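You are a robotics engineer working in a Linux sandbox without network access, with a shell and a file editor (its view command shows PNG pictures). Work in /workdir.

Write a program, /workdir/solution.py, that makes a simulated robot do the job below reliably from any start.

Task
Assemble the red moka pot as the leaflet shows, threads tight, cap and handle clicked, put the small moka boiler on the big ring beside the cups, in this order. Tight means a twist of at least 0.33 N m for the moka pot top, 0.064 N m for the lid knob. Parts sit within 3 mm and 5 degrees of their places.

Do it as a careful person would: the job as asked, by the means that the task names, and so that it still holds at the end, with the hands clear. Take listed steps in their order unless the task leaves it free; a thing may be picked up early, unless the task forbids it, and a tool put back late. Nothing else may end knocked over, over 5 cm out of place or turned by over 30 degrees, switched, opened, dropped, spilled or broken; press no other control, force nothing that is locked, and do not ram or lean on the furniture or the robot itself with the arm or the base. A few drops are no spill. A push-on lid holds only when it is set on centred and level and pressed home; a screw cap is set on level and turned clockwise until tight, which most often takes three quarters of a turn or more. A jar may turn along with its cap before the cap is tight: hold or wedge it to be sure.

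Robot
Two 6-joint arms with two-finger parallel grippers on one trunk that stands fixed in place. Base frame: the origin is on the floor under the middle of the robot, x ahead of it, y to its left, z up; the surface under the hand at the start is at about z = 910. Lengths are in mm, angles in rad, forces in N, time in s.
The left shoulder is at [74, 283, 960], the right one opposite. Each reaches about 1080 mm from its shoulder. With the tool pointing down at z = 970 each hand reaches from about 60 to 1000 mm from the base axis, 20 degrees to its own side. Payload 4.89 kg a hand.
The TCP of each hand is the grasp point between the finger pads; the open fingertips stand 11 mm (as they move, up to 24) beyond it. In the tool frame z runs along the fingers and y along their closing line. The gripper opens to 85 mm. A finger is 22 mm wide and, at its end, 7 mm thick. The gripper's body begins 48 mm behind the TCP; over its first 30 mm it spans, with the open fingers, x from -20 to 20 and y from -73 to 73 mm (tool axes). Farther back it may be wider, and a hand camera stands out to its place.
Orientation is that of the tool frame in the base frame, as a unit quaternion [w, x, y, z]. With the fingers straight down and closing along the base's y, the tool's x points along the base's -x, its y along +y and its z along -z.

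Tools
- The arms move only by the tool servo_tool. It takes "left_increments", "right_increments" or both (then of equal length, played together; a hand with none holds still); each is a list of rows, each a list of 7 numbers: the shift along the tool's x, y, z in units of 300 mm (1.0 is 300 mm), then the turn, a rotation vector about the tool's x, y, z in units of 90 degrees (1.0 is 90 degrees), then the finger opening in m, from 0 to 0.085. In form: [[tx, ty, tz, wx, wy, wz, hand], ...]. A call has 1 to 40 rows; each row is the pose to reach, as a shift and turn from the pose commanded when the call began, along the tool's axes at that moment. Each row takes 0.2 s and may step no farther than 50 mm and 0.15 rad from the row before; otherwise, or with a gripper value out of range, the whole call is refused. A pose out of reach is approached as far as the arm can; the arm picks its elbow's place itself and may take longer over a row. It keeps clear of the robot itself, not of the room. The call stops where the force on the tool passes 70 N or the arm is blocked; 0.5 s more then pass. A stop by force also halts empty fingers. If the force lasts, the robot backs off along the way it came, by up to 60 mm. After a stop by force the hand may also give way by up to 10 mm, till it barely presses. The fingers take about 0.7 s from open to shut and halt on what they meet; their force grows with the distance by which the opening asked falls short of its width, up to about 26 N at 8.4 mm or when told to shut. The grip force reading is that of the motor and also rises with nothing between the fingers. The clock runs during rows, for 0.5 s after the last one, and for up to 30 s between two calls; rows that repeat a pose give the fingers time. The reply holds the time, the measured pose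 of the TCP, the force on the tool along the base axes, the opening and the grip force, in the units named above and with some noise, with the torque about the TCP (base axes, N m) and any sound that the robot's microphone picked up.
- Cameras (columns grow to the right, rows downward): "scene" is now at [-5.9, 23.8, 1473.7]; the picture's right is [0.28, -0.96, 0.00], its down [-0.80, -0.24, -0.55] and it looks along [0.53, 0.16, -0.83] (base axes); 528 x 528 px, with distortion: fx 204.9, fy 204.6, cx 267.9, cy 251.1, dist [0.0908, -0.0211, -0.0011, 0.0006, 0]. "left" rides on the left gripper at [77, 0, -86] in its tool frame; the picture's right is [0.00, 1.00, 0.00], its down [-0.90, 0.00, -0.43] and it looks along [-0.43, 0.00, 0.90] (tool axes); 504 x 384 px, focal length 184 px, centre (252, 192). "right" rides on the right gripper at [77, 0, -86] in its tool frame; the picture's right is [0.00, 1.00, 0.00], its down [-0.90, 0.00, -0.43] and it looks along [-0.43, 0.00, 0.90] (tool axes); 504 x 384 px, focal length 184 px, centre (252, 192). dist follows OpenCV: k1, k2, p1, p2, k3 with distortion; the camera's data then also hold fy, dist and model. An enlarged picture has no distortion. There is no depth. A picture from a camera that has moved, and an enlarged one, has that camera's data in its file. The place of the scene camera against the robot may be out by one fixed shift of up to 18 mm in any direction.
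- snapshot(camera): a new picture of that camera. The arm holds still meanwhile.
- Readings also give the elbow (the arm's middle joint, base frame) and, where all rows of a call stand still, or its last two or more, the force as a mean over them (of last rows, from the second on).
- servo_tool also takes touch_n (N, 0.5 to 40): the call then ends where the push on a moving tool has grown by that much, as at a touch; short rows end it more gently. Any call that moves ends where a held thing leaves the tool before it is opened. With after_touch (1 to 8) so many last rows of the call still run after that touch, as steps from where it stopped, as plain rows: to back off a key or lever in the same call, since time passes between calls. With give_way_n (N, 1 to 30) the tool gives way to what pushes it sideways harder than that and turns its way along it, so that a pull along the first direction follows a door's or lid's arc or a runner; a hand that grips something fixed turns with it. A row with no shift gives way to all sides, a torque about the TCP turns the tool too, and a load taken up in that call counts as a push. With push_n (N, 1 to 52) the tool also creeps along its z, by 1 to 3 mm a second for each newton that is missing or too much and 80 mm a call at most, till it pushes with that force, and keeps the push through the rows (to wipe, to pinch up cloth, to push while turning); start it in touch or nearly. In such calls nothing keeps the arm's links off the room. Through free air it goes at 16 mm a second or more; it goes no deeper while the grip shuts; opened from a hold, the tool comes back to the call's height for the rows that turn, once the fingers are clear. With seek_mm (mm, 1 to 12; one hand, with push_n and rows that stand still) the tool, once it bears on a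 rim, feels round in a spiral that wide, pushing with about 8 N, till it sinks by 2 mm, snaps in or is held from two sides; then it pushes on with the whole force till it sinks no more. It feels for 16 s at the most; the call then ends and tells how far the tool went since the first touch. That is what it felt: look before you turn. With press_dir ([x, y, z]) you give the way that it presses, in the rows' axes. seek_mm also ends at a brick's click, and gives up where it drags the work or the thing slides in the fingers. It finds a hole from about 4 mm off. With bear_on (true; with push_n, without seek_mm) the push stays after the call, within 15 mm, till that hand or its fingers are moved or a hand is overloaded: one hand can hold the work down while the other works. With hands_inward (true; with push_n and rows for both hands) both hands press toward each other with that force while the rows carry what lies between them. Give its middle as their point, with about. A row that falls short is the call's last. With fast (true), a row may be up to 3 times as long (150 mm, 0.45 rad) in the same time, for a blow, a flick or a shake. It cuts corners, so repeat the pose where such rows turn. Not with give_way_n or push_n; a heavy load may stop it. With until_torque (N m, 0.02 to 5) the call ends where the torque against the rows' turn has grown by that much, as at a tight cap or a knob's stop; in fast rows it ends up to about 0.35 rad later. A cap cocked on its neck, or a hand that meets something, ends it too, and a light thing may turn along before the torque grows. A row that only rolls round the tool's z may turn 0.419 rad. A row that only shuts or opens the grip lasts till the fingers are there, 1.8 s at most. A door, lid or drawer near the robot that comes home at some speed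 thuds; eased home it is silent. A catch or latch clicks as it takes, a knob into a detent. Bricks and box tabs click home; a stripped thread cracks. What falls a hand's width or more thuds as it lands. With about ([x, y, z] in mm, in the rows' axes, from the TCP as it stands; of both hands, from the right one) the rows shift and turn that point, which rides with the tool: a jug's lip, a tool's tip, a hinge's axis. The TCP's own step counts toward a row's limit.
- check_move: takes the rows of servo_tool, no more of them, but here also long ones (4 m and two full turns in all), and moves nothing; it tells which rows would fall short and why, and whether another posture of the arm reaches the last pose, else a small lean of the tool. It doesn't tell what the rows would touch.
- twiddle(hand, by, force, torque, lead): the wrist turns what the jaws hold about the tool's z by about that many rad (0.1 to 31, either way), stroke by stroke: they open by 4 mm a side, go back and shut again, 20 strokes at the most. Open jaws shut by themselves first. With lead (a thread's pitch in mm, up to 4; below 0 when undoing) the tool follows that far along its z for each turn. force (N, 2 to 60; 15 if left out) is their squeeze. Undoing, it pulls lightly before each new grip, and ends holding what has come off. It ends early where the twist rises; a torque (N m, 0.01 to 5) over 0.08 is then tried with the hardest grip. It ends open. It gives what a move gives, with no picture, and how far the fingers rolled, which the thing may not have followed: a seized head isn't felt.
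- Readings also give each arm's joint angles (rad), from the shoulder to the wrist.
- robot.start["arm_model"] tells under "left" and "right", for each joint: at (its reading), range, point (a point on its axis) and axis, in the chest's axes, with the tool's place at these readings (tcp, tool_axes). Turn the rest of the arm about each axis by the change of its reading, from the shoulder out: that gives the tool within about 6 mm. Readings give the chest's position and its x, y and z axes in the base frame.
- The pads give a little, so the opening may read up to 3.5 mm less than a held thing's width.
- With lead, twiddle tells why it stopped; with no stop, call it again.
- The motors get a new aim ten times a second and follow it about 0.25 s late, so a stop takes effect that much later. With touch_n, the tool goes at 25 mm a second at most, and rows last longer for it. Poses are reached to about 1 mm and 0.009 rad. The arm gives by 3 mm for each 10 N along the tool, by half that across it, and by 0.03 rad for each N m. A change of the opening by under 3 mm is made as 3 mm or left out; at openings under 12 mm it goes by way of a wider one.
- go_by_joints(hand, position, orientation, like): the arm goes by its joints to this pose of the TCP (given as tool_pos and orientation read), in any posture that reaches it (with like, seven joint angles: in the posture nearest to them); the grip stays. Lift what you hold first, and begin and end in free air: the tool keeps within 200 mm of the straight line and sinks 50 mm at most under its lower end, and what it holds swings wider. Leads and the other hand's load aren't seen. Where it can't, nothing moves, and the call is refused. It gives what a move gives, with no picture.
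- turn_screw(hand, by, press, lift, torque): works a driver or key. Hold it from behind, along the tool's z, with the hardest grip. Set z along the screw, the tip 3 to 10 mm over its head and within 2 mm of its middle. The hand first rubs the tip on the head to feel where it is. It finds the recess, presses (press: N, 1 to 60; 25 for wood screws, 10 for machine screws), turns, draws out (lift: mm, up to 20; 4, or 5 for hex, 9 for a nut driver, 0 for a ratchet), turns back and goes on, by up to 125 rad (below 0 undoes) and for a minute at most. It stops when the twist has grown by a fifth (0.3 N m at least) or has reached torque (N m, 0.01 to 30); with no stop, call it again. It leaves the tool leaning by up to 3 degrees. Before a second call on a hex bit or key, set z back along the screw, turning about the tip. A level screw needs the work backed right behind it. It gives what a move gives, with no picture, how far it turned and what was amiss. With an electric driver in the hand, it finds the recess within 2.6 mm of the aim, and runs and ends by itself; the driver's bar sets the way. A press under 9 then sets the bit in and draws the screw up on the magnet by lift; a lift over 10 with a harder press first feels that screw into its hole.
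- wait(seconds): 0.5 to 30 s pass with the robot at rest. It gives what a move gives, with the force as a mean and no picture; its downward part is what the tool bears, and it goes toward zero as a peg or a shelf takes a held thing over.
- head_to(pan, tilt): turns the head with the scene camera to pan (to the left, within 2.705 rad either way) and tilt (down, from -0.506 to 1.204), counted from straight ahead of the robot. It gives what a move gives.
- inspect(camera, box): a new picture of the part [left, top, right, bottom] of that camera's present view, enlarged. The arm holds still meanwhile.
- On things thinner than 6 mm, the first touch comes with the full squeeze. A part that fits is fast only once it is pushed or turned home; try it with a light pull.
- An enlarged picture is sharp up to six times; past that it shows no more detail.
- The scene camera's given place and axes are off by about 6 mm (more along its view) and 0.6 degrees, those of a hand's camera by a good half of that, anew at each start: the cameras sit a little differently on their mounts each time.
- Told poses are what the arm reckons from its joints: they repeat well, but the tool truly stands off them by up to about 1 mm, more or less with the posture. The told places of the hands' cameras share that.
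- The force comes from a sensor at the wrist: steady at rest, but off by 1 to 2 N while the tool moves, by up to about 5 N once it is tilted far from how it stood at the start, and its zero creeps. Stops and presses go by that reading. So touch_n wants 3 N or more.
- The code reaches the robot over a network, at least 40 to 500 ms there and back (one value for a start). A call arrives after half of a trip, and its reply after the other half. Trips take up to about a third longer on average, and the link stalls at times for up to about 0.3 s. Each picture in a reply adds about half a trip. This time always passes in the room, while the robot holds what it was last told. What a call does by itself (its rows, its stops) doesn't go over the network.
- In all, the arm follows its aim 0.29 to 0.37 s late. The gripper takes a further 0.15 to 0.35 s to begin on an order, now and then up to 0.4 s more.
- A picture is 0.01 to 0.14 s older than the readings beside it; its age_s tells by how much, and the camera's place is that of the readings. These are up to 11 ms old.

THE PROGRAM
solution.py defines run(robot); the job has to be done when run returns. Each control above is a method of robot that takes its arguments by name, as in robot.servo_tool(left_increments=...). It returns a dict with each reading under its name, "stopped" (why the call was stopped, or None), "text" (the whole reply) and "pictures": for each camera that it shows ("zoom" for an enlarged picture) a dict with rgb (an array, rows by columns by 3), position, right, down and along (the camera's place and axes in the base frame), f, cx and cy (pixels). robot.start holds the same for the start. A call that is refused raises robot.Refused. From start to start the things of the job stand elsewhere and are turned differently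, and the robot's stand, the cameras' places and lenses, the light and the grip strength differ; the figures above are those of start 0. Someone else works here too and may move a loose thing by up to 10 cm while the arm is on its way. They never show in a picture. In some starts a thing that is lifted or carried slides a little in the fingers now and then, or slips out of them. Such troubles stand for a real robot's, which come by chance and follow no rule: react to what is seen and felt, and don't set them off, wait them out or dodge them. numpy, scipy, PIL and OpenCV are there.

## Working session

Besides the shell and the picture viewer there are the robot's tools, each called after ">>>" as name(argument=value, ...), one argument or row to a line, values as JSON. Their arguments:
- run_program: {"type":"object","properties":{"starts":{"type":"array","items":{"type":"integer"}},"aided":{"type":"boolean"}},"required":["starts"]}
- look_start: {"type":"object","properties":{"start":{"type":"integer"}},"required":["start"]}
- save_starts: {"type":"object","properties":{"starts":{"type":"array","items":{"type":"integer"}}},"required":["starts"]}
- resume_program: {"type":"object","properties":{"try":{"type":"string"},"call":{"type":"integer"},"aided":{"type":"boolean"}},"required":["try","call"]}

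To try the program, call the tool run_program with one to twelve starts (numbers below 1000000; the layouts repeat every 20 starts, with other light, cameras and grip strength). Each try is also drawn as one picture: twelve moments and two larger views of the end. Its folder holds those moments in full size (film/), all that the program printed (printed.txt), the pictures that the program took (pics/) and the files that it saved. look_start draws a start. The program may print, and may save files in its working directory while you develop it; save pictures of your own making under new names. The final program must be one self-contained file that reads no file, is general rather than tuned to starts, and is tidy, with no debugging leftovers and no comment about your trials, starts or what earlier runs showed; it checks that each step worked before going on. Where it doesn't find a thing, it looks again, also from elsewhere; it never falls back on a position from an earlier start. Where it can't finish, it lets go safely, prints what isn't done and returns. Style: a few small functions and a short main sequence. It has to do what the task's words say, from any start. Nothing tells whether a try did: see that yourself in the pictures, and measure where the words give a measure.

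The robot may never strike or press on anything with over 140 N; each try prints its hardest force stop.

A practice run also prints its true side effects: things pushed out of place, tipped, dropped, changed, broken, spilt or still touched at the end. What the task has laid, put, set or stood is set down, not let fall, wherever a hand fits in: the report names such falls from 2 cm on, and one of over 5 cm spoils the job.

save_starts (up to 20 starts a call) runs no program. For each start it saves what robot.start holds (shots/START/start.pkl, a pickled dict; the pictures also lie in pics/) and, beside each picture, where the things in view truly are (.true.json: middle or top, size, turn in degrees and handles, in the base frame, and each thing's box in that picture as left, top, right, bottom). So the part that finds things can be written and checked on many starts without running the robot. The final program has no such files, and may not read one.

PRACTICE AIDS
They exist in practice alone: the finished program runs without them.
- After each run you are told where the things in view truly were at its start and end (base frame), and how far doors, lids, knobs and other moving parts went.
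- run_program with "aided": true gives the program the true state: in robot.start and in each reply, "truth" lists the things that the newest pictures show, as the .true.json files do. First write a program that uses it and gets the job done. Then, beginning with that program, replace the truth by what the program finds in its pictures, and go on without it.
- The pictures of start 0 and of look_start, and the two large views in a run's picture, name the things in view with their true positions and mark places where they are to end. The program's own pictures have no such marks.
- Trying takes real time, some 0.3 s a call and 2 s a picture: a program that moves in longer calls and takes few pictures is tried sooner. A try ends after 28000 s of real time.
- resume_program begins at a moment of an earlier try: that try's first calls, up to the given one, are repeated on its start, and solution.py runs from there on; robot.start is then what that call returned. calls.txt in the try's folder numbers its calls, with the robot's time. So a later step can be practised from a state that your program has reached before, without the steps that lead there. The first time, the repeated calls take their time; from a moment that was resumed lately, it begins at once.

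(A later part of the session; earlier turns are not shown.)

>>> run_program(
  starts=[112,113,114,115,116,117,118,119,124,125,129,136],
  aided=true,
)

```text
start 112: the program ran to its end; ended at 981 s after 603 calls; force stops 0; side effects: none; picture: runs/047_start112/film.png
truly, at the start (base frame, mm): small moka boiler middle [486.0, 51.0, 939.0], turned 29.0 degrees; moka pot funnel middle [504.0, 486.0, 936.0], turned -43.0 degrees; sieve insert middle [526.0, 330.0, 926.0], turned -123.0 degrees; coffee pad middle [595.0, 248.0, 922.0], turned 76.0 degrees; rubber gasket middle [458.0, 333.0, 929.0], turned -99.0 degrees; filter disc middle [441.0, 235.0, 928.0], turned -99.0 degrees; moka pot lid middle [546.0, -195.0, 930.0], turned -23.0 degrees; moka pot top middle [548.0, -76.0, 958.0], turned -85.0 degrees; splash cap middle [569.0, 86.0, 918.0], turned 16.0 degrees; moka pot handle middle [437.0, -161.0, 926.0], turned -90.0 degrees; lid knob middle [622.0, -260.0, 920.0], turned -60.0 degrees; big ring beside the cups top [795.0, -245.0, 912.0], turned -90.0 degrees; short beech board middle [490.0, -175.0, 914.0], turned -90.0 degrees; long beech board middle [494.0, 277.0, 924.0], turned -99.0 degrees; saucer middle [730.0, 210.0, 918.0], turned -90.0 degrees; espresso cup middle [695.0, 30.0, 938.0], turned 150.0 degrees
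truly, at the end (base frame, mm): small moka boiler middle [798.0, -245.0, 941.0], turned 84.0 degrees; moka pot funnel middle [796.0, -245.0, 946.0], turned 12.0 degrees; sieve insert middle [796.0, -245.0, 960.0], turned -97.0 degrees; coffee pad middle [796.0, -245.0, 961.0], turned 55.0 degrees; rubber gasket middle [796.0, -246.0, 972.0], turned -45.0 degrees; filter disc middle [795.0, -246.0, 974.0], turned -48.0 degrees; moka pot lid middle [795.0, -245.0, 1045.0], turned -96.0 degrees; moka pot top middle [791.0, -245.0, 999.0], turned 180.0 degrees; splash cap middle [795.0, -245.0, 1022.0], turned -180.0 degrees; moka pot handle middle [743.0, -245.0, 1004.0], turned 179.0 degrees; lid knob middle [795.0, -245.0, 1058.0], turned -73.0 degrees; big ring beside the cups top [795.0, -245.0, 912.0], turned -90.0 degrees; moka pot leaflet middle [506.0, -577.0, 1043.0], turned -100.0 degrees
truly, parts that move: oven mode dial turns from 0 (shut) to 270 (open) degrees: 0 at the start, 0 to 0 on the way, 0 at the end; swing-top jar lid turns from 0 (shut) to 192 (open) degrees: 192 at the start, 192 to 192 on the way, 192 at the end; espresso maker lid turns from 0 (shut) to 108 (open) degrees: -0 at the start, -0 to -0 on the way, -0 at the end; kitchen scale tare button slides from 0 (shut) to 2 (open) mm: -0 at the start, -0 to -0 on the way, -0 at the end; top cutlery unit drawer slides from 0 (shut) to 475 (open) mm: 0 at the start, 0 to 0 on the way, 0 at the end; pantry cupboard drawer slides from 0 (shut) to 475 (open) mm: 0 at the start, 0 to 0 on the way, 0 at the end
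The moka pot is assembled and stands on the ring.
real 1463 cpu 144

start 113: the program ran to its end; ended at 1070 s after 636 calls; force stops 0; side effects: none; picture: runs/047_start113/film.png
truly, at the start (base frame, mm): small moka boiler middle [614.0, 118.0, 939.0], turned -31.0 degrees; moka pot funnel middle [693.0, 559.0, 936.0], turned 6.0 degrees; sieve insert middle [551.0, 249.0, 924.0], turned 154.0 degrees; coffee pad middle [633.0, 212.0, 916.0], turned -62.0 degrees; rubber gasket middle [543.0, 439.0, 929.0], turned -90.0 degrees; filter disc middle [542.0, 339.0, 928.0], turned -90.0 degrees; moka pot lid middle [488.0, -139.0, 928.0], turned 107.0 degrees; moka pot top middle [698.0, 5.0, 957.0], turned 80.0 degrees; splash cap middle [525.0, 112.0, 918.0], turned -109.0 degrees; moka pot handle middle [540.0, -62.0, 926.0], turned -88.0 degrees; lid knob middle [529.0, 155.0, 920.0], turned 87.0 degrees; big ring beside the cups top [895.0, -145.0, 912.0], turned -90.0 degrees; long beech board middle [587.0, 389.0, 924.0], turned -90.0 degrees; short beech board middle [593.0, -74.0, 914.0], turned -88.0 degrees; oven mode dial middle [475.0, -180.0, 802.0], turned to 0.0 degrees (shut 0.0, open 270.0); moka pot leaflet middle [598.0, -461.0, 1043.0], turned -98.0 degrees
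truly, at the end (base frame, mm): small moka boiler middle [894.0, -144.0, 941.0], turned 160.0 degrees; moka pot funnel middle [893.0, -146.0, 946.0], turned 166.0 degrees; sieve insert middle [894.0, -146.0, 960.0], turned 0.0 degrees; coffee pad middle [894.0, -146.0, 961.0], turned 86.0 degrees; rubber gasket middle [893.0, -145.0, 972.0], turned 99.0 degrees; filter disc middle [893.0, -146.0, 974.0], turned 158.0 degrees; moka pot lid middle [894.0, -146.0, 1045.0], turned -99.0 degrees; moka pot top middle [896.0, -143.0, 999.0], turned 45.0 degrees; splash cap middle [893.0, -146.0, 1022.0], turned 160.0 degrees; moka pot handle middle [930.0, -110.0, 1004.0], turned 44.0 degrees; lid knob middle [894.0, -146.0, 1058.0], turned 168.0 degrees; big ring beside the cups top [895.0, -145.0, 912.0], turned -90.0 degrees; moka pot leaflet middle [598.0, -461.0, 1043.0], turned -98.0 degrees
truly, parts that move: oven mode dial turns from 0 (shut) to 270 (open) degrees: 0 at the start, 0 to 0 on the way, 0 at the end; swing-top jar lid turns from 0 (shut) to 192 (open) degrees: 192 at the start, 192 to 192 on the way, 192 at the end; espresso maker lid turns from 0 (shut) to 108 (open) degrees: -0 at the start, -0 to -0 on the way, -0 at the end; kitchen scale tare button slides from 0 (shut) to 2 (open) mm: -0 at the start, -0 to -0 on the way, -0 at the end; top cutlery unit drawer slides from 0 (shut) to 475 (open) mm: 0 at the start, 0 to 0 on the way, 0 at the end; pantry cupboard drawer slides from 0 (shut) to 475 (open) mm: 0 at the start, 0 to 0 on the way, 0 at the end; oven temperature dial turns from 0 (shut) to 260 (open) degrees: 0 at the start, 0 to 0 on the way, 0 at the end
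Trouble: the coffee pad is not where it was seen
The moka pot is assembled and stands on the ring.
real 1574 cpu 172

start 114: the program ran to its end; ended at 948 s after 606 calls; force stops 0; side effects: none; picture: runs/047_start114/film.png
truly, at the start (base frame, mm): small moka boiler middle [661.0, -44.0, 939.0], turned -133.0 degrees; moka pot funnel middle [725.0, 257.0, 936.0], turned 125.0 degrees; sieve insert middle [638.0, 376.0, 918.0], turned -163.0 degrees; coffee pad middle [616.0, -180.0, 924.0], turned -96.0 degrees; rubber gasket middle [543.0, 220.0, 929.0], turned -93.0 degrees; filter disc middle [538.0, 120.0, 928.0], turned -93.0 degrees; moka pot lid middle [690.0, -327.0, 930.0], turned -35.0 degrees; moka pot top middle [537.0, -81.0, 950.0], turned -37.0 degrees; splash cap middle [533.0, -188.0, 926.0], turned -55.0 degrees; moka pot handle middle [550.0, -262.0, 926.0], turned -91.0 degrees; lid knob middle [564.0, -381.0, 928.0], turned -169.0 degrees; big ring beside the cups top [895.0, -345.0, 912.0], turned -90.0 degrees; long beech board middle [585.0, 167.0, 924.0], turned -93.0 degrees; short beech board middle [602.0, -277.0, 914.0], turned -91.0 degrees; moka pot leaflet middle [602.0, -636.0, 1043.0], turned -99.0 degrees; oven mode dial middle [475.0, -380.0, 802.0], turned to 0.0 degrees (shut 0.0, open 270.0)
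truly, at the end (base frame, mm): small moka boiler middle [894.0, -343.0, 941.0], turned 177.0 degrees; moka pot funnel middle [894.0, -345.0, 946.0], turned 75.0 degrees; sieve insert middle [894.0, -346.0, 960.0], turned 119.0 degrees; coffee pad middle [894.0, -345.0, 961.0], turned -106.0 degrees; rubber gasket middle [895.0, -345.0, 972.0], turned -144.0 degrees; filter disc middle [894.0, -344.0, 974.0], turned -175.0 degrees; moka pot lid middle [894.0, -345.0, 1045.0], turned -64.0 degrees; moka pot top middle [895.0, -341.0, 999.0], turned 75.0 degrees; splash cap middle [894.0, -345.0, 1022.0], turned -115.0 degrees; moka pot handle middle [908.0, -294.0, 1004.0], turned 75.0 degrees; lid knob middle [894.0, -345.0, 1058.0], turned -1.0 degrees; big ring beside the cups top [895.0, -345.0, 912.0], turned -90.0 degrees; moka pot leaflet middle [602.0, -636.0, 1043.0], turned -99.0 degrees
truly, parts that move: oven mode dial turns from 0 (shut) to 270 (open) degrees: 0 at the start, 0 to 0 on the way, 0 at the end; top cutlery unit drawer slides from 0 (shut) to 475 (open) mm: 0 at the start, 0 to 0 on the way, 0 at the end; swing-top jar lid turns from 0 (shut) to 192 (open) degrees: 192 at the start, 192 to 192 on the way, 192 at the end; kitchen scale tare button slides from 0 (shut) to 2 (open) mm: -0 at the start, -0 to -0 on the way, -0 at the end; pantry cupboard drawer slides from 0 (shut) to 475 (open) mm: 0 at the start, 0 to 0 on the way, 0 at the end
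The moka pot is assembled and stands on the ring.
real 1408 cpu 139

start 115: the program ran to its end; ended at 1042 s after 613 calls; force stops 0; side effects: none; picture: runs/047_start115/film.png
truly, at the start (base frame, mm): small moka boiler middle [526.0, -82.0, 939.0], turned -79.0 degrees; moka pot funnel middle [559.0, 177.0, 936.0], turned -151.0 degrees; sieve insert middle [456.0, 295.0, 926.0], turned 84.0 degrees; coffee pad middle [325.0, 168.0, 921.0], turned -76.0 degrees; rubber gasket middle [390.0, 225.0, 929.0], turned -91.0 degrees; filter disc middle [388.0, 125.0, 928.0], turned -91.0 degrees; moka pot lid middle [400.0, -73.0, 922.0], turned 121.0 degrees; moka pot top middle [544.0, -296.0, 955.0], turned 92.0 degrees; splash cap middle [392.0, -201.0, 926.0], turned 50.0 degrees; moka pot handle middle [369.0, -260.0, 926.0], turned -87.0 degrees; lid knob middle [470.0, -263.0, 928.0], turned 98.0 degrees; big ring beside the cups top [745.0, -345.0, 912.0], turned -90.0 degrees; short beech board middle [422.0, -272.0, 914.0], turned -87.0 degrees; long beech board middle [434.0, 174.0, 924.0], turned -91.0 degrees; espresso cup middle [645.0, -70.0, 938.0], turned 150.0 degrees; moka pot leaflet middle [455.0, -626.0, 1043.0], turned -100.0 degrees
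truly, at the end (base frame, mm): small moka boiler middle [746.0, -342.0, 941.0], turned 157.0 degrees; moka pot funnel middle [746.0, -344.0, 946.0], turned 85.0 degrees; sieve insert middle [746.0, -344.0, 960.0], turned -43.0 degrees; coffee pad middle [747.0, -345.0, 961.0], turned 158.0 degrees; rubber gasket middle [746.0, -344.0, 972.0], turned 145.0 degrees; filter disc middle [746.0, -344.0, 974.0], turned -159.0 degrees; moka pot lid middle [745.0, -344.0, 1045.0], turned -146.0 degrees; moka pot top middle [741.0, -344.0, 999.0], turned 180.0 degrees; splash cap middle [745.0, -344.0, 1022.0], turned -11.0 degrees; moka pot handle middle [693.0, -344.0, 1004.0], turned 179.0 degrees; lid knob middle [745.0, -344.0, 1058.0], turned 41.0 degrees; big ring beside the cups top [745.0, -345.0, 912.0], turned -90.0 degrees; moka pot leaflet middle [455.0, -626.0, 1043.0], turned -100.0 degrees; espresso maker lid middle [910.0, -628.0, 1080.0], turned to -0.0 degrees (shut 0.0, open 108.0)
truly, parts that move: swing-top jar lid turns from 0 (shut) to 192 (open) degrees: 192 at the start, 192 to 192 on the way, 192 at the end; front left ring knob turns from 0 (shut) to 285 (open) degrees: 0 at the start, 0 to 0 on the way, 0 at the end; rear left ring knob turns from 0 (shut) to 285 (open) degrees: 0 at the start, 0 to 0 on the way, 0 at the end; espresso maker lid turns from 0 (shut) to 108 (open) degrees: -0 at the start, -0 to -0 on the way, -0 at the end; kitchen scale tare button slides from 0 (shut) to 2 (open) mm: -0 at the start, -0 to -0 on the way, -0 at the end; top cutlery unit drawer slides from 0 (shut) to 475 (open) mm: 0 at the start, 0 to 0 on the way, 0 at the end; pantry cupboard drawer slides from 0 (shut) to 475 (open) mm: 0 at the start,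 0 to 0 on the way, 0 at the end; oven mode dial turns from 0 (shut) to 270 (open) degrees: 0 at the start, 0 to 0 on the way, 0 at the end
The moka pot is assembled and stands on the ring.
real 1478 cpu 124

start 116: the program ran to its end; ended at 1040 s after 612 calls; force stops 0; side effects: none; picture: runs/047_start116/film.png
truly, at the start (base frame, mm): small moka boiler middle [438.0, -10.0, 939.0], turned -90.0 degrees; moka pot funnel middle [469.0, 408.0, 936.0], turned 178.0 degrees; sieve insert middle [426.0, 68.0, 918.0], turned -102.0 degrees; coffee pad middle [327.0, 55.0, 916.0], turned 140.0 degrees; rubber gasket middle [349.0, 283.0, 929.0], turned -85.0 degrees; filter disc middle [358.0, 183.0, 928.0], turned -85.0 degrees; moka pot lid middle [434.0, -287.0, 930.0], turned -107.0 degrees; moka pot top middle [422.0, -107.0, 958.0], turned -112.0 degrees; splash cap middle [300.0, -36.0, 918.0], turned -34.0 degrees; moka pot handle middle [363.0, -217.0, 926.0], turned -85.0 degrees; lid knob middle [445.0, -212.0, 928.0], turned -156.0 degrees; big ring beside the cups top [695.0, -295.0, 912.0], turned -90.0 degrees; short beech board middle [416.0, -226.0, 914.0], turned -85.0 degrees; long beech board middle [398.0, 237.0, 924.0], turned -85.0 degrees; saucer middle [630.0, 160.0, 918.0], turned -90.0 degrees; espresso cup middle [595.0, -20.0, 938.0], turned 150.0 degrees
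truly, at the end (base frame, mm): small moka boiler middle [693.0, -297.0, 941.0], turned -35.0 degrees; moka pot funnel middle [695.0, -295.0, 946.0], turned -98.0 degrees; sieve insert middle [695.0, -296.0, 960.0], turned 26.0 degrees; coffee pad middle [695.0, -295.0, 961.0], turned 133.0 degrees; rubber gasket middle [696.0, -295.0, 972.0], turned -32.0 degrees; filter disc middle [696.0, -295.0, 974.0], turned 57.0 degrees; moka pot lid middle [694.0, -295.0, 1045.0], turned -177.0 degrees; moka pot top middle [690.0, -295.0, 999.0], turned -180.0 degrees; splash cap middle [695.0, -295.0, 1022.0], turned -80.0 degrees; moka pot handle middle [642.0, -295.0, 1004.0], turned 179.0 degrees; lid knob middle [694.0, -295.0, 1058.0], turned -1.0 degrees; big ring beside the cups top [695.0, -295.0, 912.0], turned -90.0 degrees; moka pot leaflet middle [406.0, -609.0, 1043.0], turned -96.0 degrees; espresso maker lid middle [860.0, -578.0, 1080.0], turned to -0.0 degrees (shut 0.0, open 108.0); kitchen scale tare button middle [614.0, 435.0, 929.0], slid to -0.0 (shut 0.0, open 2.0); espresso maker top middle [860.0, -579.0, 1024.0], turned -94.0 degrees
truly, parts that move: kitchen scale tare button slides from 0 (shut) to 2 (open) mm: -0 at the start, -0 to -0 on the way, -0 at the end; espresso maker lid turns from 0 (shut) to 108 (open) degrees: -0 at the start, -0 to -0 on the way, -0 at the end; front left ring knob turns from 0 (shut) to 285 (open) degrees: 0 at the start, 0 to 0 on the way, 0 at the end; swing-top jar lid turns from 0 (shut) to 192 (open) degrees: 192 at the start, 192 to 192 on the way, 192 at the end; rear left ring knob turns from 0 (shut) to 285 (open) degrees: 0 at the start, 0 to 0 on the way, 0 at the end; timer dial turns from 0 (shut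) to 300 (open) degrees: 0 at the start, 0 to 0 on the way, 0 at the end; pantry cupboard drawer slides from 0 (shut) to 475 (open) mm: 0 at the start, 0 to 0 on the way, 0 at the end; top cutlery unit drawer slides from 0 (shut) to 475 (open) mm: 0 at the start, 0 to 0 on the way, 0 at the end
The moka pot is assembled and stands on the ring.
real 1483 cpu 111

start 117: the program ran to its end; ended at 1007 s after 625 calls; force stops 0; side effects: none; picture: runs/047_start117/film.png
truly, at the start (base frame, mm): small moka boiler middle [659.0, 17.0, 939.0], turned 93.0 degrees; moka pot funnel middle [702.0, 436.0, 936.0], turned 17.0 degrees; sieve insert middle [529.0, 76.0, 923.0], turned 121.0 degrees; coffee pad middle [565.0, 341.0, 924.0], turned -39.0 degrees; rubber gasket middle [595.0, 269.0, 929.0], turned -93.0 degrees; filter disc middle [589.0, 170.0, 928.0], turned -93.0 degrees; moka pot lid middle [666.0, -200.0, 930.0], turned -177.0 degrees; moka pot top middle [554.0, -18.0, 950.0], turned 96.0 degrees; splash cap middle [481.0, -179.0, 918.0], turned 102.0 degrees; moka pot handle middle [537.0, -211.0, 926.0], turned -90.0 degrees; lid knob middle [722.0, -100.0, 920.0], turned -55.0 degrees; big ring beside the cups top [895.0, -295.0, 912.0], turned -90.0 degrees; short beech board middle [590.0, -225.0, 914.0], turned -90.0 degrees; long beech board middle [637.0, 217.0, 924.0], turned -93.0 degrees; oven mode dial middle [475.0, -330.0, 802.0], turned to 0.0 degrees (shut 0.0, open 270.0); espresso cup middle [795.0, -20.0, 938.0], turned 150.0 degrees
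truly, at the end (base frame, mm): small moka boiler middle [893.0, -297.0, 941.0], turned -33.0 degrees; moka pot funnel middle [894.0, -295.0, 946.0], turned -125.0 degrees; sieve insert middle [893.0, -294.0, 960.0], turned 66.0 degrees; coffee pad middle [894.0, -294.0, 961.0], turned -137.0 degrees; rubber gasket middle [893.0, -295.0, 972.0], turned 139.0 degrees; filter disc middle [894.0, -294.0, 974.0], turned 109.0 degrees; moka pot lid middle [894.0, -295.0, 1045.0], turned 127.0 degrees; moka pot top middle [890.0, -295.0, 999.0], turned 180.0 degrees; splash cap middle [895.0, -295.0, 1022.0], turned 57.0 degrees; moka pot handle middle [842.0, -295.0, 1004.0], turned -179.0 degrees; lid knob middle [894.0, -295.0, 1058.0], turned 144.0 degrees; big ring beside the cups top [895.0, -295.0, 912.0], turned -90.0 degrees; moka pot leaflet middle [604.0, -583.0, 1043.0], turned -100.0 degrees
truly, parts that move: oven mode dial turns from 0 (shut) to 270 (open) degrees: 0 at the start, 0 to 0 on the way, 0 at the end; top cutlery unit drawer slides from 0 (shut) to 475 (open) mm: 0 at the start, 0 to 0 on the way, 0 at the end; swing-top jar lid turns from 0 (shut) to 192 (open) degrees: 192 at the start, 192 to 192 on the way, 192 at the end; kitchen scale tare button slides from 0 (shut) to 2 (open) mm: -0 at the start, -0 to -0 on the way, -0 at the end; pantry cupboard drawer slides from 0 (shut) to 475 (open) mm: 0 at the start, 0 to 0 on the way, 0 at the end; espresso maker lid turns from 0 (shut) to 108 (open) degrees: -0 at the start, -0 to -0 on the way, -0 at the end
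Trouble: the handle is not where it was seen
The moka pot is assembled and stands on the ring.
real 1474 cpu 131

start 118: the program ran to its end; ended at 1141 s after 670 calls; force stops 0; side effects: none; picture: runs/047_start118/film.png
truly, at the start (base frame, mm): small moka boiler middle [628.0, 105.0, 939.0], turned -31.0 degrees; moka pot funnel middle [670.0, 209.0, 936.0], turned 101.0 degrees; sieve insert middle [479.0, 434.0, 926.0], turned -92.0 degrees; coffee pad middle [465.0, 166.0, 921.0], turned -173.0 degrees; rubber gasket middle [467.0, 359.0, 929.0], turned -90.0 degrees; filter disc middle [466.0, 259.0, 928.0], turned -90.0 degrees; moka pot lid middle [640.0, -186.0, 929.0], turned -70.0 degrees; moka pot top middle [464.0, 74.0, 950.0], turned -32.0 degrees; splash cap middle [459.0, -59.0, 926.0], turned 158.0 degrees; moka pot handle middle [487.0, -111.0, 926.0], turned -90.0 degrees; lid knob middle [557.0, -227.0, 928.0], turned -45.0 degrees; big ring beside the cups top [845.0, -195.0, 912.0], turned -90.0 degrees; long beech board middle [512.0, 309.0, 924.0], turned -90.0 degrees; short beech board middle [540.0, -125.0, 914.0], turned -90.0 degrees; espresso cup middle [745.0, 80.0, 938.0], turned 150.0 degrees; saucer middle [780.0, 260.0, 918.0], turned -90.0 degrees
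truly, at the end (base frame, mm): small moka boiler middle [846.0, -197.0, 941.0], turned 9.0 degrees; moka pot funnel middle [846.0, -195.0, 946.0], turned 140.0 degrees; sieve insert middle [846.0, -195.0, 960.0], turned -143.0 degrees; coffee pad middle [846.0, -195.0, 961.0], turned -60.0 degrees; rubber gasket middle [846.0, -195.0, 972.0], turned -50.0 degrees; filter disc middle [846.0, -195.0, 974.0], turned 4.0 degrees; moka pot lid middle [845.0, -195.0, 1045.0], turned -94.0 degrees; moka pot top middle [842.0, -194.0, 999.0], turned 165.0 degrees; splash cap middle [846.0, -195.0, 1022.0], turned -68.0 degrees; moka pot handle middle [795.0, -182.0, 1004.0], turned 166.0 degrees; lid knob middle [845.0, -195.0, 1058.0], turned -41.0 degrees; big ring beside the cups top [845.0, -195.0, 912.0], turned -90.0 degrees; moka pot leaflet middle [556.0, -497.0, 1043.0], turned -96.0 degrees
truly, parts that move: oven mode dial turns from 0 (shut) to 270 (open) degrees: 0 at the start, 0 to 0 on the way, 0 at the end; swing-top jar lid turns from 0 (shut) to 192 (open) degrees: 192 at the start, 192 to 192 on the way, 192 at the end; espresso maker lid turns from 0 (shut) to 108 (open) degrees: -0 at the start, -0 to -0 on the way, -0 at the end; kitchen scale tare button slides from 0 (shut) to 2 (open) mm: -0 at the start, -0 to -0 on the way, -0 at the end; top cutlery unit drawer slides from 0 (shut) to 475 (open) mm: 0 at the start, 0 to 0 on the way, 0 at the end; pantry cupboard drawer slides from 0 (shut) to 475 (open) mm: 0 at the start, 0 to 0 on the way, 0 at the end; oven temperature dial turns from 0 (shut) to 260 (open) degrees: 0 at the start, 0 to 0 on the way, 0 at the end
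Trouble: the pot is not where it was seen
Trouble: the pot is not to be seen
The moka pot is assembled and stands on the ring.
real 1642 cpu 210

start 119: the program ran to its end; ended at 364 s after 197 calls; force stops 0; side effects: none; picture: runs/047_start119/film.png
truly, at the start (base frame, mm): small moka boiler middle [519.0, 34.0, 939.0], turned -167.0 degrees; moka pot funnel middle [517.0, 413.0, 936.0], turned 42.0 degrees; sieve insert middle [391.0, 98.0, 926.0], turned 104.0 degrees; coffee pad middle [571.0, 182.0, 916.0], turned 38.0 degrees; rubber gasket middle [395.0, 275.0, 929.0], turned -90.0 degrees; filter disc middle [395.0, 175.0, 928.0], turned -90.0 degrees; moka pot lid middle [575.0, -298.0, 924.0], turned 67.0 degrees; moka pot top middle [377.0, -29.0, 950.0], turned -93.0 degrees; splash cap middle [354.0, -111.0, 926.0], turned 87.0 degrees; moka pot handle middle [374.0, -204.0, 926.0], turned -84.0 degrees; lid knob middle [474.0, -56.0, 920.0], turned -29.0 degrees; big ring beside the cups top [745.0, -295.0, 912.0], turned -90.0 degrees; short beech board middle [428.0, -212.0, 914.0], turned -84.0 degrees; long beech board middle [440.0, 225.0, 924.0], turned -90.0 degrees; espresso cup middle [645.0, -20.0, 938.0], turned 150.0 degrees; saucer middle [680.0, 160.0, 918.0], turned -90.0 degrees
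truly, at the end (base frame, mm): small moka boiler middle [519.0, 34.0, 939.0], turned -167.0 degrees; moka pot funnel middle [567.0, 456.0, 936.0], turned -143.0 degrees; sieve insert middle [391.0, 98.0, 926.0], turned 104.0 degrees; coffee pad middle [571.0, 182.0, 916.0], turned 38.0 degrees; rubber gasket middle [395.0, 275.0, 929.0], turned -90.0 degrees; filter disc middle [395.0, 175.0, 928.0], turned -90.0 degrees; moka pot lid middle [575.0, -298.0, 924.0], turned 67.0 degrees; moka pot top middle [377.0, -29.0, 950.0], turned -93.0 degrees; splash cap middle [354.0, -111.0, 926.0], turned 87.0 degrees; moka pot handle middle [374.0, -204.0, 926.0], turned -84.0 degrees; lid knob middle [474.0, -56.0, 920.0], turned -29.0 degrees; big ring beside the cups top [745.0, -295.0, 912.0], turned -90.0 degrees; moka pot leaflet middle [449.0, -585.0, 1043.0], turned -98.0 degrees
truly, parts that move: espresso maker lid turns from 0 (shut) to 108 (open) degrees: -0 at the start, -0 to -0 on the way, -0 at the end; swing-top jar lid turns from 0 (shut) to 192 (open) degrees: 192 at the start, 192 to 192 on the way, 192 at the end; rear left ring knob turns from 0 (shut) to 285 (open) degrees: 0 at the start, 0 to 0 on the way, 0 at the end; front left ring knob turns from 0 (shut) to 285 (open) degrees: 0 at the start, 0 to 0 on the way, 0 at the end; kitchen scale tare button slides from 0 (shut) to 2 (open) mm: -0 at the start, -0 to -0 on the way, -0 at the end; oven mode dial turns from 0 (shut) to 270 (open) degrees: 0 at the start, 0 to 0 on the way, 0 at the end; top cutlery unit drawer slides from 0 (shut) to 475 (open) mm: 0 at the start, 0 to 0 on the way, 0 at the end; pantry cupboard drawer slides from 0 (shut) to 475 (open) mm: 0 at the start, 0 to 0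 on the way, 0 at the end
Trouble: the fingers do not close on the thing as they should
Trouble: the funnel is not where it was seen
Trouble: the fingers do not close on the thing as they should
Trouble: the fingers do not close on the thing as they should
Trouble: the fingers do not close on the thing as they should
Trouble: the fingers do not close on the thing as they should
Trouble: the fingers do not close on the thing as they should
Trouble: the fingers do not close on the thing as they should
Not done: fitting the funnel, fitting the sieve, fitting the coffee pad, fitting the gasket, fitting the filter disc, fitting the top, fitting the cap, fitting the handle, fitting the lid, fitting the knob, standing the pot on the ring
real 613 cpu 82

start 124: the program ran to its end; ended at 1382 s after 733 calls; force stops 0; side effects: none; picture: runs/047_start124/film.png
truly, at the start (base frame, mm): small moka boiler middle [472.0, 23.0, 939.0], turned -25.0 degrees; moka pot funnel middle [578.0, 391.0, 927.0], turned 104.0 degrees; sieve insert middle [360.0, 8.0, 918.0], turned 163.0 degrees; coffee pad middle [555.0, 271.0, 924.0], turned 51.0 degrees; rubber gasket middle [427.0, 286.0, 929.0], turned -85.0 degrees; filter disc middle [435.0, 187.0, 928.0], turned -85.0 degrees; moka pot lid middle [587.0, -249.0, 924.0], turned 155.0 degrees; moka pot top middle [485.0, -86.0, 955.0], turned -169.0 degrees; splash cap middle [323.0, -109.0, 920.0], turned -82.0 degrees; moka pot handle middle [383.0, -201.0, 926.0], turned -92.0 degrees; lid knob middle [376.0, -64.0, 920.0], turned -12.0 degrees; big ring beside the cups top [745.0, -295.0, 912.0], turned -90.0 degrees; short beech board middle [435.0, -217.0, 914.0], turned -92.0 degrees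; long beech board middle [476.0, 240.0, 924.0], turned -85.0 degrees; espresso cup middle [645.0, -20.0, 938.0], turned 150.0 degrees; moka pot leaflet middle [445.0, -589.0, 1043.0], turned -98.0 degrees
truly, at the end (base frame, mm): small moka boiler middle [743.0, -293.0, 941.0], turned -149.0 degrees; moka pot funnel middle [744.0, -295.0, 946.0], turned -81.0 degrees; sieve insert middle [744.0, -295.0, 960.0], turned 66.0 degrees; coffee pad middle [745.0, -295.0, 961.0], turned -72.0 degrees; rubber gasket middle [744.0, -296.0, 972.0], turned 149.0 degrees; filter disc middle [744.0, -295.0, 974.0], turned -167.0 degrees; moka pot lid middle [745.0, -295.0, 1045.0], turned 100.0 degrees; moka pot top middle [740.0, -295.0, 999.0], turned 180.0 degrees; splash cap middle [744.0, -295.0, 1022.0], turned 103.0 degrees; moka pot handle middle [692.0, -295.0, 1004.0], turned 180.0 degrees; lid knob middle [745.0, -295.0, 1058.0], turned -127.0 degrees; big ring beside the cups top [745.0, -295.0, 912.0], turned -90.0 degrees; moka pot leaflet middle [439.0, -596.0, 1043.0], turned -97.0 degrees
truly, parts that move: espresso maker lid turns from 0 (shut) to 108 (open) degrees: -0 at the start, -0 to -0 on the way, -0 at the end; swing-top jar lid turns from 0 (shut) to 192 (open) degrees: 192 at the start, 192 to 192 on the way, 192 at the end; rear left ring knob turns from 0 (shut) to 285 (open) degrees: 0 at the start, 0 to 0 on the way, 0 at the end; front left ring knob turns from 0 (shut) to 285 (open) degrees: 0 at the start, 0 to 0 on the way, 0 at the end; kitchen scale tare button slides from 0 (shut) to 2 (open) mm: -0 at the start, -0 to -0 on the way, -0 at the end; pantry cupboard drawer slides from 0 (shut) to 475 (open) mm: 0 at the start, 0 to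 0 on the way, 0 at the end; oven mode dial turns from 0 (shut) to 270 (open) degrees: 0 at the start, 0 to 0 on the way, 0 at the end; top cutlery unit drawer slides from 0 (shut) to 475 (open) mm: 0 at the start, 0 to 0 on the way, 0 at the end
Trouble: the cap has to be taken anew
Trouble: the handle is not where it was seen
slip handle [ 454. -199.  978.] REAL
Trouble: the thing has slipped out of the fingers
MOVED moka pot leaflet [439.0, -596.0, 1043.0] -97.0 calls 507 528
The moka pot is assembled and stands on the ring.
real 1823 cpu 192

start 125: the program ran to its end; ended at 1491 s after 806 calls; force stops 0; side effects: moka pot was pushed out of place; moka basket was pushed out of place; picture: runs/047_start125/film.png
truly, at the start (base frame, mm): small moka boiler middle [415.0, 10.0, 939.0], turned -165.0 degrees; moka pot funnel middle [507.0, 121.0, 936.0], turned 11.0 degrees; sieve insert middle [401.0, 115.0, 918.0], turned 29.0 degrees; coffee pad middle [312.0, 64.0, 916.0], turned 49.0 degrees; rubber gasket middle [355.0, 349.0, 929.0], turned -95.0 degrees; filter disc middle [345.0, 250.0, 928.0], turned -95.0 degrees; moka pot lid middle [537.0, -219.0, 924.0], turned 15.0 degrees; moka pot top middle [403.0, -236.0, 958.0], turned 18.0 degrees; splash cap middle [370.0, -67.0, 926.0], turned -158.0 degrees; moka pot handle middle [337.0, -161.0, 926.0], turned -90.0 degrees; lid knob middle [313.0, -27.0, 920.0], turned 154.0 degrees; big ring beside the cups top [695.0, -245.0, 912.0], turned -90.0 degrees; saucer middle [630.0, 210.0, 918.0], turned -90.0 degrees; long beech board middle [395.0, 295.0, 924.0], turned -95.0 degrees; espresso cup middle [595.0, 30.0, 938.0], turned 150.0 degrees; short beech board middle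 [390.0, -175.0, 914.0], turned -90.0 degrees
truly, at the end (base frame, mm): small moka boiler middle [695.0, -243.0, 941.0], turned 175.0 degrees; moka pot funnel middle [694.0, -246.0, 946.0], turned -10.0 degrees; sieve insert middle [693.0, -246.0, 960.0], turned 79.0 degrees; coffee pad middle [692.0, -246.0, 961.0], turned 29.0 degrees; rubber gasket middle [694.0, -246.0, 972.0], turned -118.0 degrees; filter disc middle [693.0, -246.0, 974.0], turned -118.0 degrees; moka pot lid middle [698.0, -247.0, 1049.0], turned -47.0 degrees; moka pot top middle [691.0, -244.0, 999.0], turned 164.0 degrees; splash cap middle [695.0, -246.0, 1022.0], turned 127.0 degrees; moka pot handle middle [644.0, -232.0, 1004.0], turned 164.0 degrees; lid knob middle [696.0, -246.0, 1061.0], turned -144.0 degrees; big ring beside the cups top [695.0, -245.0, 912.0], turned -90.0 degrees; swing-top jar lid middle [922.0, -246.0, 1019.0], turned to 192.0 degrees (shut 0.0, open 192.0); swing-top coffee jar middle [959.0, -353.0, 977.0], turned -71.0 degrees; rear left ring knob middle [1067.0, -213.0, 1128.0], turned to 0.0 degrees (shut 0.0, open 285.0); front left ring knob middle [1067.0, -138.0, 1128.0], turned to 0.0 degrees (shut 0.0, open 285.0)
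truly, parts that move: kitchen scale tare button slides from 0 (shut) to 2 (open) mm: -0 at the start, -0 to -0 on the way, -0 at the end; espresso maker lid turns from 0 (shut) to 108 (open) degrees: -0 at the start, -0 to -0 on the way, -0 at the end; swing-top jar lid turns from 0 (shut) to 192 (open) degrees: 192 at the start, 192 to 192 on the way, 192 at the end; front left ring knob turns from 0 (shut) to 285 (open) degrees: 0 at the start, 0 to 0 on the way, 0 at the end; rear left ring knob turns from 0 (shut) to 285 (open) degrees: 0 at the start, 0 to 0 on the way, 0 at the end; timer dial turns from 0 (shut) to 300 (open) degrees: 0 at the start, 0 to 0 on the way, 0 at the end; swing-top jar clasp turns from 0 (shut) to 75 (open) degrees: 33 at the start, 33 to 33 on the way, 33 at the end; top cutlery unit drawer slides from 0 (shut) to 475 (open) mm: 0 at the start, 0 to 0 on the way, 0 at the end
Trouble: the load has touched something on the way
Trouble: the pot is not in the middle of the ring
Trouble: the pot is not where it was seen
Trouble: the pot is not to be seen
Trouble: the pot is not where it was seen
Trouble: the pot is not where it was seen
abort too many surveys
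real 1986 cpu 361

start 129: the program ran to its end; ended at 1017 s after 624 calls; force stops 0; side effects: none; picture: runs/047_start129/film.png
truly, at the start (base frame, mm): small moka boiler middle [606.0, 157.0, 939.0], turned -89.0 degrees; moka pot funnel middle [669.0, 511.0, 936.0], turned -82.0 degrees; sieve insert middle [638.0, 352.0, 926.0], turned 17.0 degrees; coffee pad middle [494.0, 201.0, 916.0], turned -83.0 degrees; rubber gasket middle [495.0, 425.0, 929.0], turned -90.0 degrees; filter disc middle [495.0, 325.0, 928.0], turned -90.0 degrees; moka pot lid middle [489.0, 124.0, 922.0], turned 91.0 degrees; moka pot top middle [673.0, 26.0, 956.0], turned 169.0 degrees; splash cap middle [464.0, 59.0, 918.0], turned -99.0 degrees; moka pot handle middle [506.0, -64.0, 926.0], turned -91.0 degrees; lid knob middle [571.0, 77.0, 920.0], turned 88.0 degrees; big ring beside the cups top [845.0, -145.0, 912.0], turned -90.0 degrees; long beech board middle [540.0, 375.0, 924.0], turned -90.0 degrees; short beech board middle [558.0, -79.0, 914.0], turned -91.0 degrees; kitchen scale tare button middle [764.0, 585.0, 929.0], slid to -0.0 (shut 0.0, open 2.0); saucer middle [800.0, 450.0, 918.0], turned -90.0 degrees
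truly, at the end (base frame, mm): small moka boiler middle [847.0, -144.0, 941.0], turned 115.0 degrees; moka pot funnel middle [845.0, -145.0, 946.0], turned 92.0 degrees; sieve insert middle [845.0, -145.0, 960.0], turned -128.0 degrees; coffee pad middle [845.0, -144.0, 961.0], turned -167.0 degrees; rubber gasket middle [845.0, -145.0, 972.0], turned 115.0 degrees; filter disc middle [845.0, -145.0, 974.0], turned 157.0 degrees; moka pot lid middle [844.0, -145.0, 1045.0], turned 64.0 degrees; moka pot top middle [840.0, -145.0, 999.0], turned 180.0 degrees; splash cap middle [844.0, -145.0, 1022.0], turned 169.0 degrees; moka pot handle middle [792.0, -145.0, 1004.0], turned 179.0 degrees; lid knob middle [844.0, -145.0, 1058.0], turned -28.0 degrees; big ring beside the cups top [845.0, -145.0, 912.0], turned -90.0 degrees; moka pot leaflet middle [558.0, -454.0, 1043.0], turned -98.0 degrees; long beech board middle [540.0, 375.0, 924.0], turned -90.0 degrees
truly, parts that move: kitchen scale tare button slides from 0 (shut) to 2 (open) mm: -0 at the start, -0 to -0 on the way, -0 at the end; oven mode dial turns from 0 (shut) to 270 (open) degrees: 0 at the start, 0 to 0 on the way, 0 at the end; swing-top jar lid turns from 0 (shut) to 192 (open) degrees: 192 at the start, 192 to 192 on the way, 192 at the end; espresso maker lid turns from 0 (shut) to 108 (open) degrees: -0 at the start, -0 to -0 on the way, -0 at the end; top cutlery unit drawer slides from 0 (shut) to 475 (open) mm: 0 at the start, 0 to 0 on the way, 0 at the end; pantry cupboard drawer slides from 0 (shut) to 475 (open) mm: 0 at the start, 0 to 0 on the way, 0 at the end
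Trouble: the sieve is not where it was seen
The moka pot is assembled and stands on the ring.
real 1502 cpu 141

start 136: the program ran to its end; ended at 1087 s after 597 calls; force stops 0; side effects: none; picture: runs/047_start136/film.png
truly, at the start (base frame, mm): small moka boiler middle [438.0, -10.0, 939.0], turned -90.0 degrees; moka pot funnel middle [469.0, 408.0, 936.0], turned 178.0 degrees; sieve insert middle [426.0, 68.0, 918.0], turned -102.0 degrees; coffee pad middle [327.0, 55.0, 916.0], turned 140.0 degrees; rubber gasket middle [349.0, 283.0, 929.0], turned -85.0 degrees; filter disc middle [358.0, 183.0, 928.0], turned -85.0 degrees; moka pot lid middle [434.0, -288.0, 930.0], turned -107.0 degrees; moka pot top middle [422.0, -107.0, 958.0], turned -112.0 degrees; splash cap middle [300.0, -36.0, 918.0], turned -34.0 degrees; moka pot handle middle [362.0, -217.0, 926.0], turned -85.0 degrees; lid knob middle [445.0, -212.0, 928.0], turned -156.0 degrees; big ring beside the cups top [695.0, -295.0, 912.0], turned -90.0 degrees; long beech board middle [399.0, 237.0, 924.0], turned -85.0 degrees; espresso cup middle [595.0, -20.0, 938.0], turned 150.0 degrees; saucer middle [630.0, 160.0, 918.0], turned -90.0 degrees; short beech board middle [416.0, -226.0, 914.0], turned -85.0 degrees
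truly, at the end (base frame, mm): small moka boiler middle [693.0, -297.0, 941.0], turned -42.0 degrees; moka pot funnel middle [695.0, -295.0, 946.0], turned -148.0 degrees; sieve insert middle [696.0, -295.0, 960.0], turned 21.0 degrees; coffee pad middle [695.0, -295.0, 961.0], turned 115.0 degrees; rubber gasket middle [695.0, -295.0, 972.0], turned -36.0 degrees; filter disc middle [695.0, -296.0, 974.0], turned 7.0 degrees; moka pot lid middle [694.0, -295.0, 1045.0], turned -174.0 degrees; moka pot top middle [691.0, -295.0, 999.0], turned 180.0 degrees; splash cap middle [695.0, -295.0, 1022.0], turned -80.0 degrees; moka pot handle middle [643.0, -295.0, 1004.0], turned 180.0 degrees; lid knob middle [694.0, -295.0, 1058.0], turned -104.0 degrees; big ring beside the cups top [695.0, -295.0, 912.0], turned -90.0 degrees; moka pot leaflet middle [406.0, -610.0, 1043.0], turned -96.0 degrees; espresso maker lid middle [860.0, -578.0, 1080.0], turned to -0.0 degrees (shut 0.0, open 108.0); kitchen scale tare button middle [614.0, 435.0, 929.0], slid to -0.0 (shut 0.0, open 2.0); espresso maker top middle [860.0, -579.0, 1024.0], turned -94.0 degrees
truly, parts that move: kitchen scale tare button slides from 0 (shut) to 2 (open) mm: -0 at the start, -0 to -0 on the way, -0 at the end; espresso maker lid turns from 0 (shut) to 108 (open) degrees: -0 at the start, -0 to -0 on the way, -0 at the end; front left ring knob turns from 0 (shut) to 285 (open) degrees: 0 at the start, 0 to 0 on the way, 0 at the end; swing-top jar lid turns from 0 (shut) to 192 (open) degrees: 192 at the start, 192 to 192 on the way, 192 at the end; rear left ring knob turns from 0 (shut) to 285 (open) degrees: 0 at the start, 0 to 0 on the way, 0 at the end; timer dial turns from 0 (shut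) to 300 (open) degrees: 0 at the start, 0 to 0 on the way, 0 at the end; pantry cupboard drawer slides from 0 (shut) to 475 (open) mm: 0 at the start, 0 to 0 on the way, 0 at the end; top cutlery unit drawer slides from 0 (shut) to 475 (open) mm: 0 at the start, 0 to 0 on the way, 0 at the end
The moka pot is assembled and stands on the ring.
real 1578 cpu 167
```

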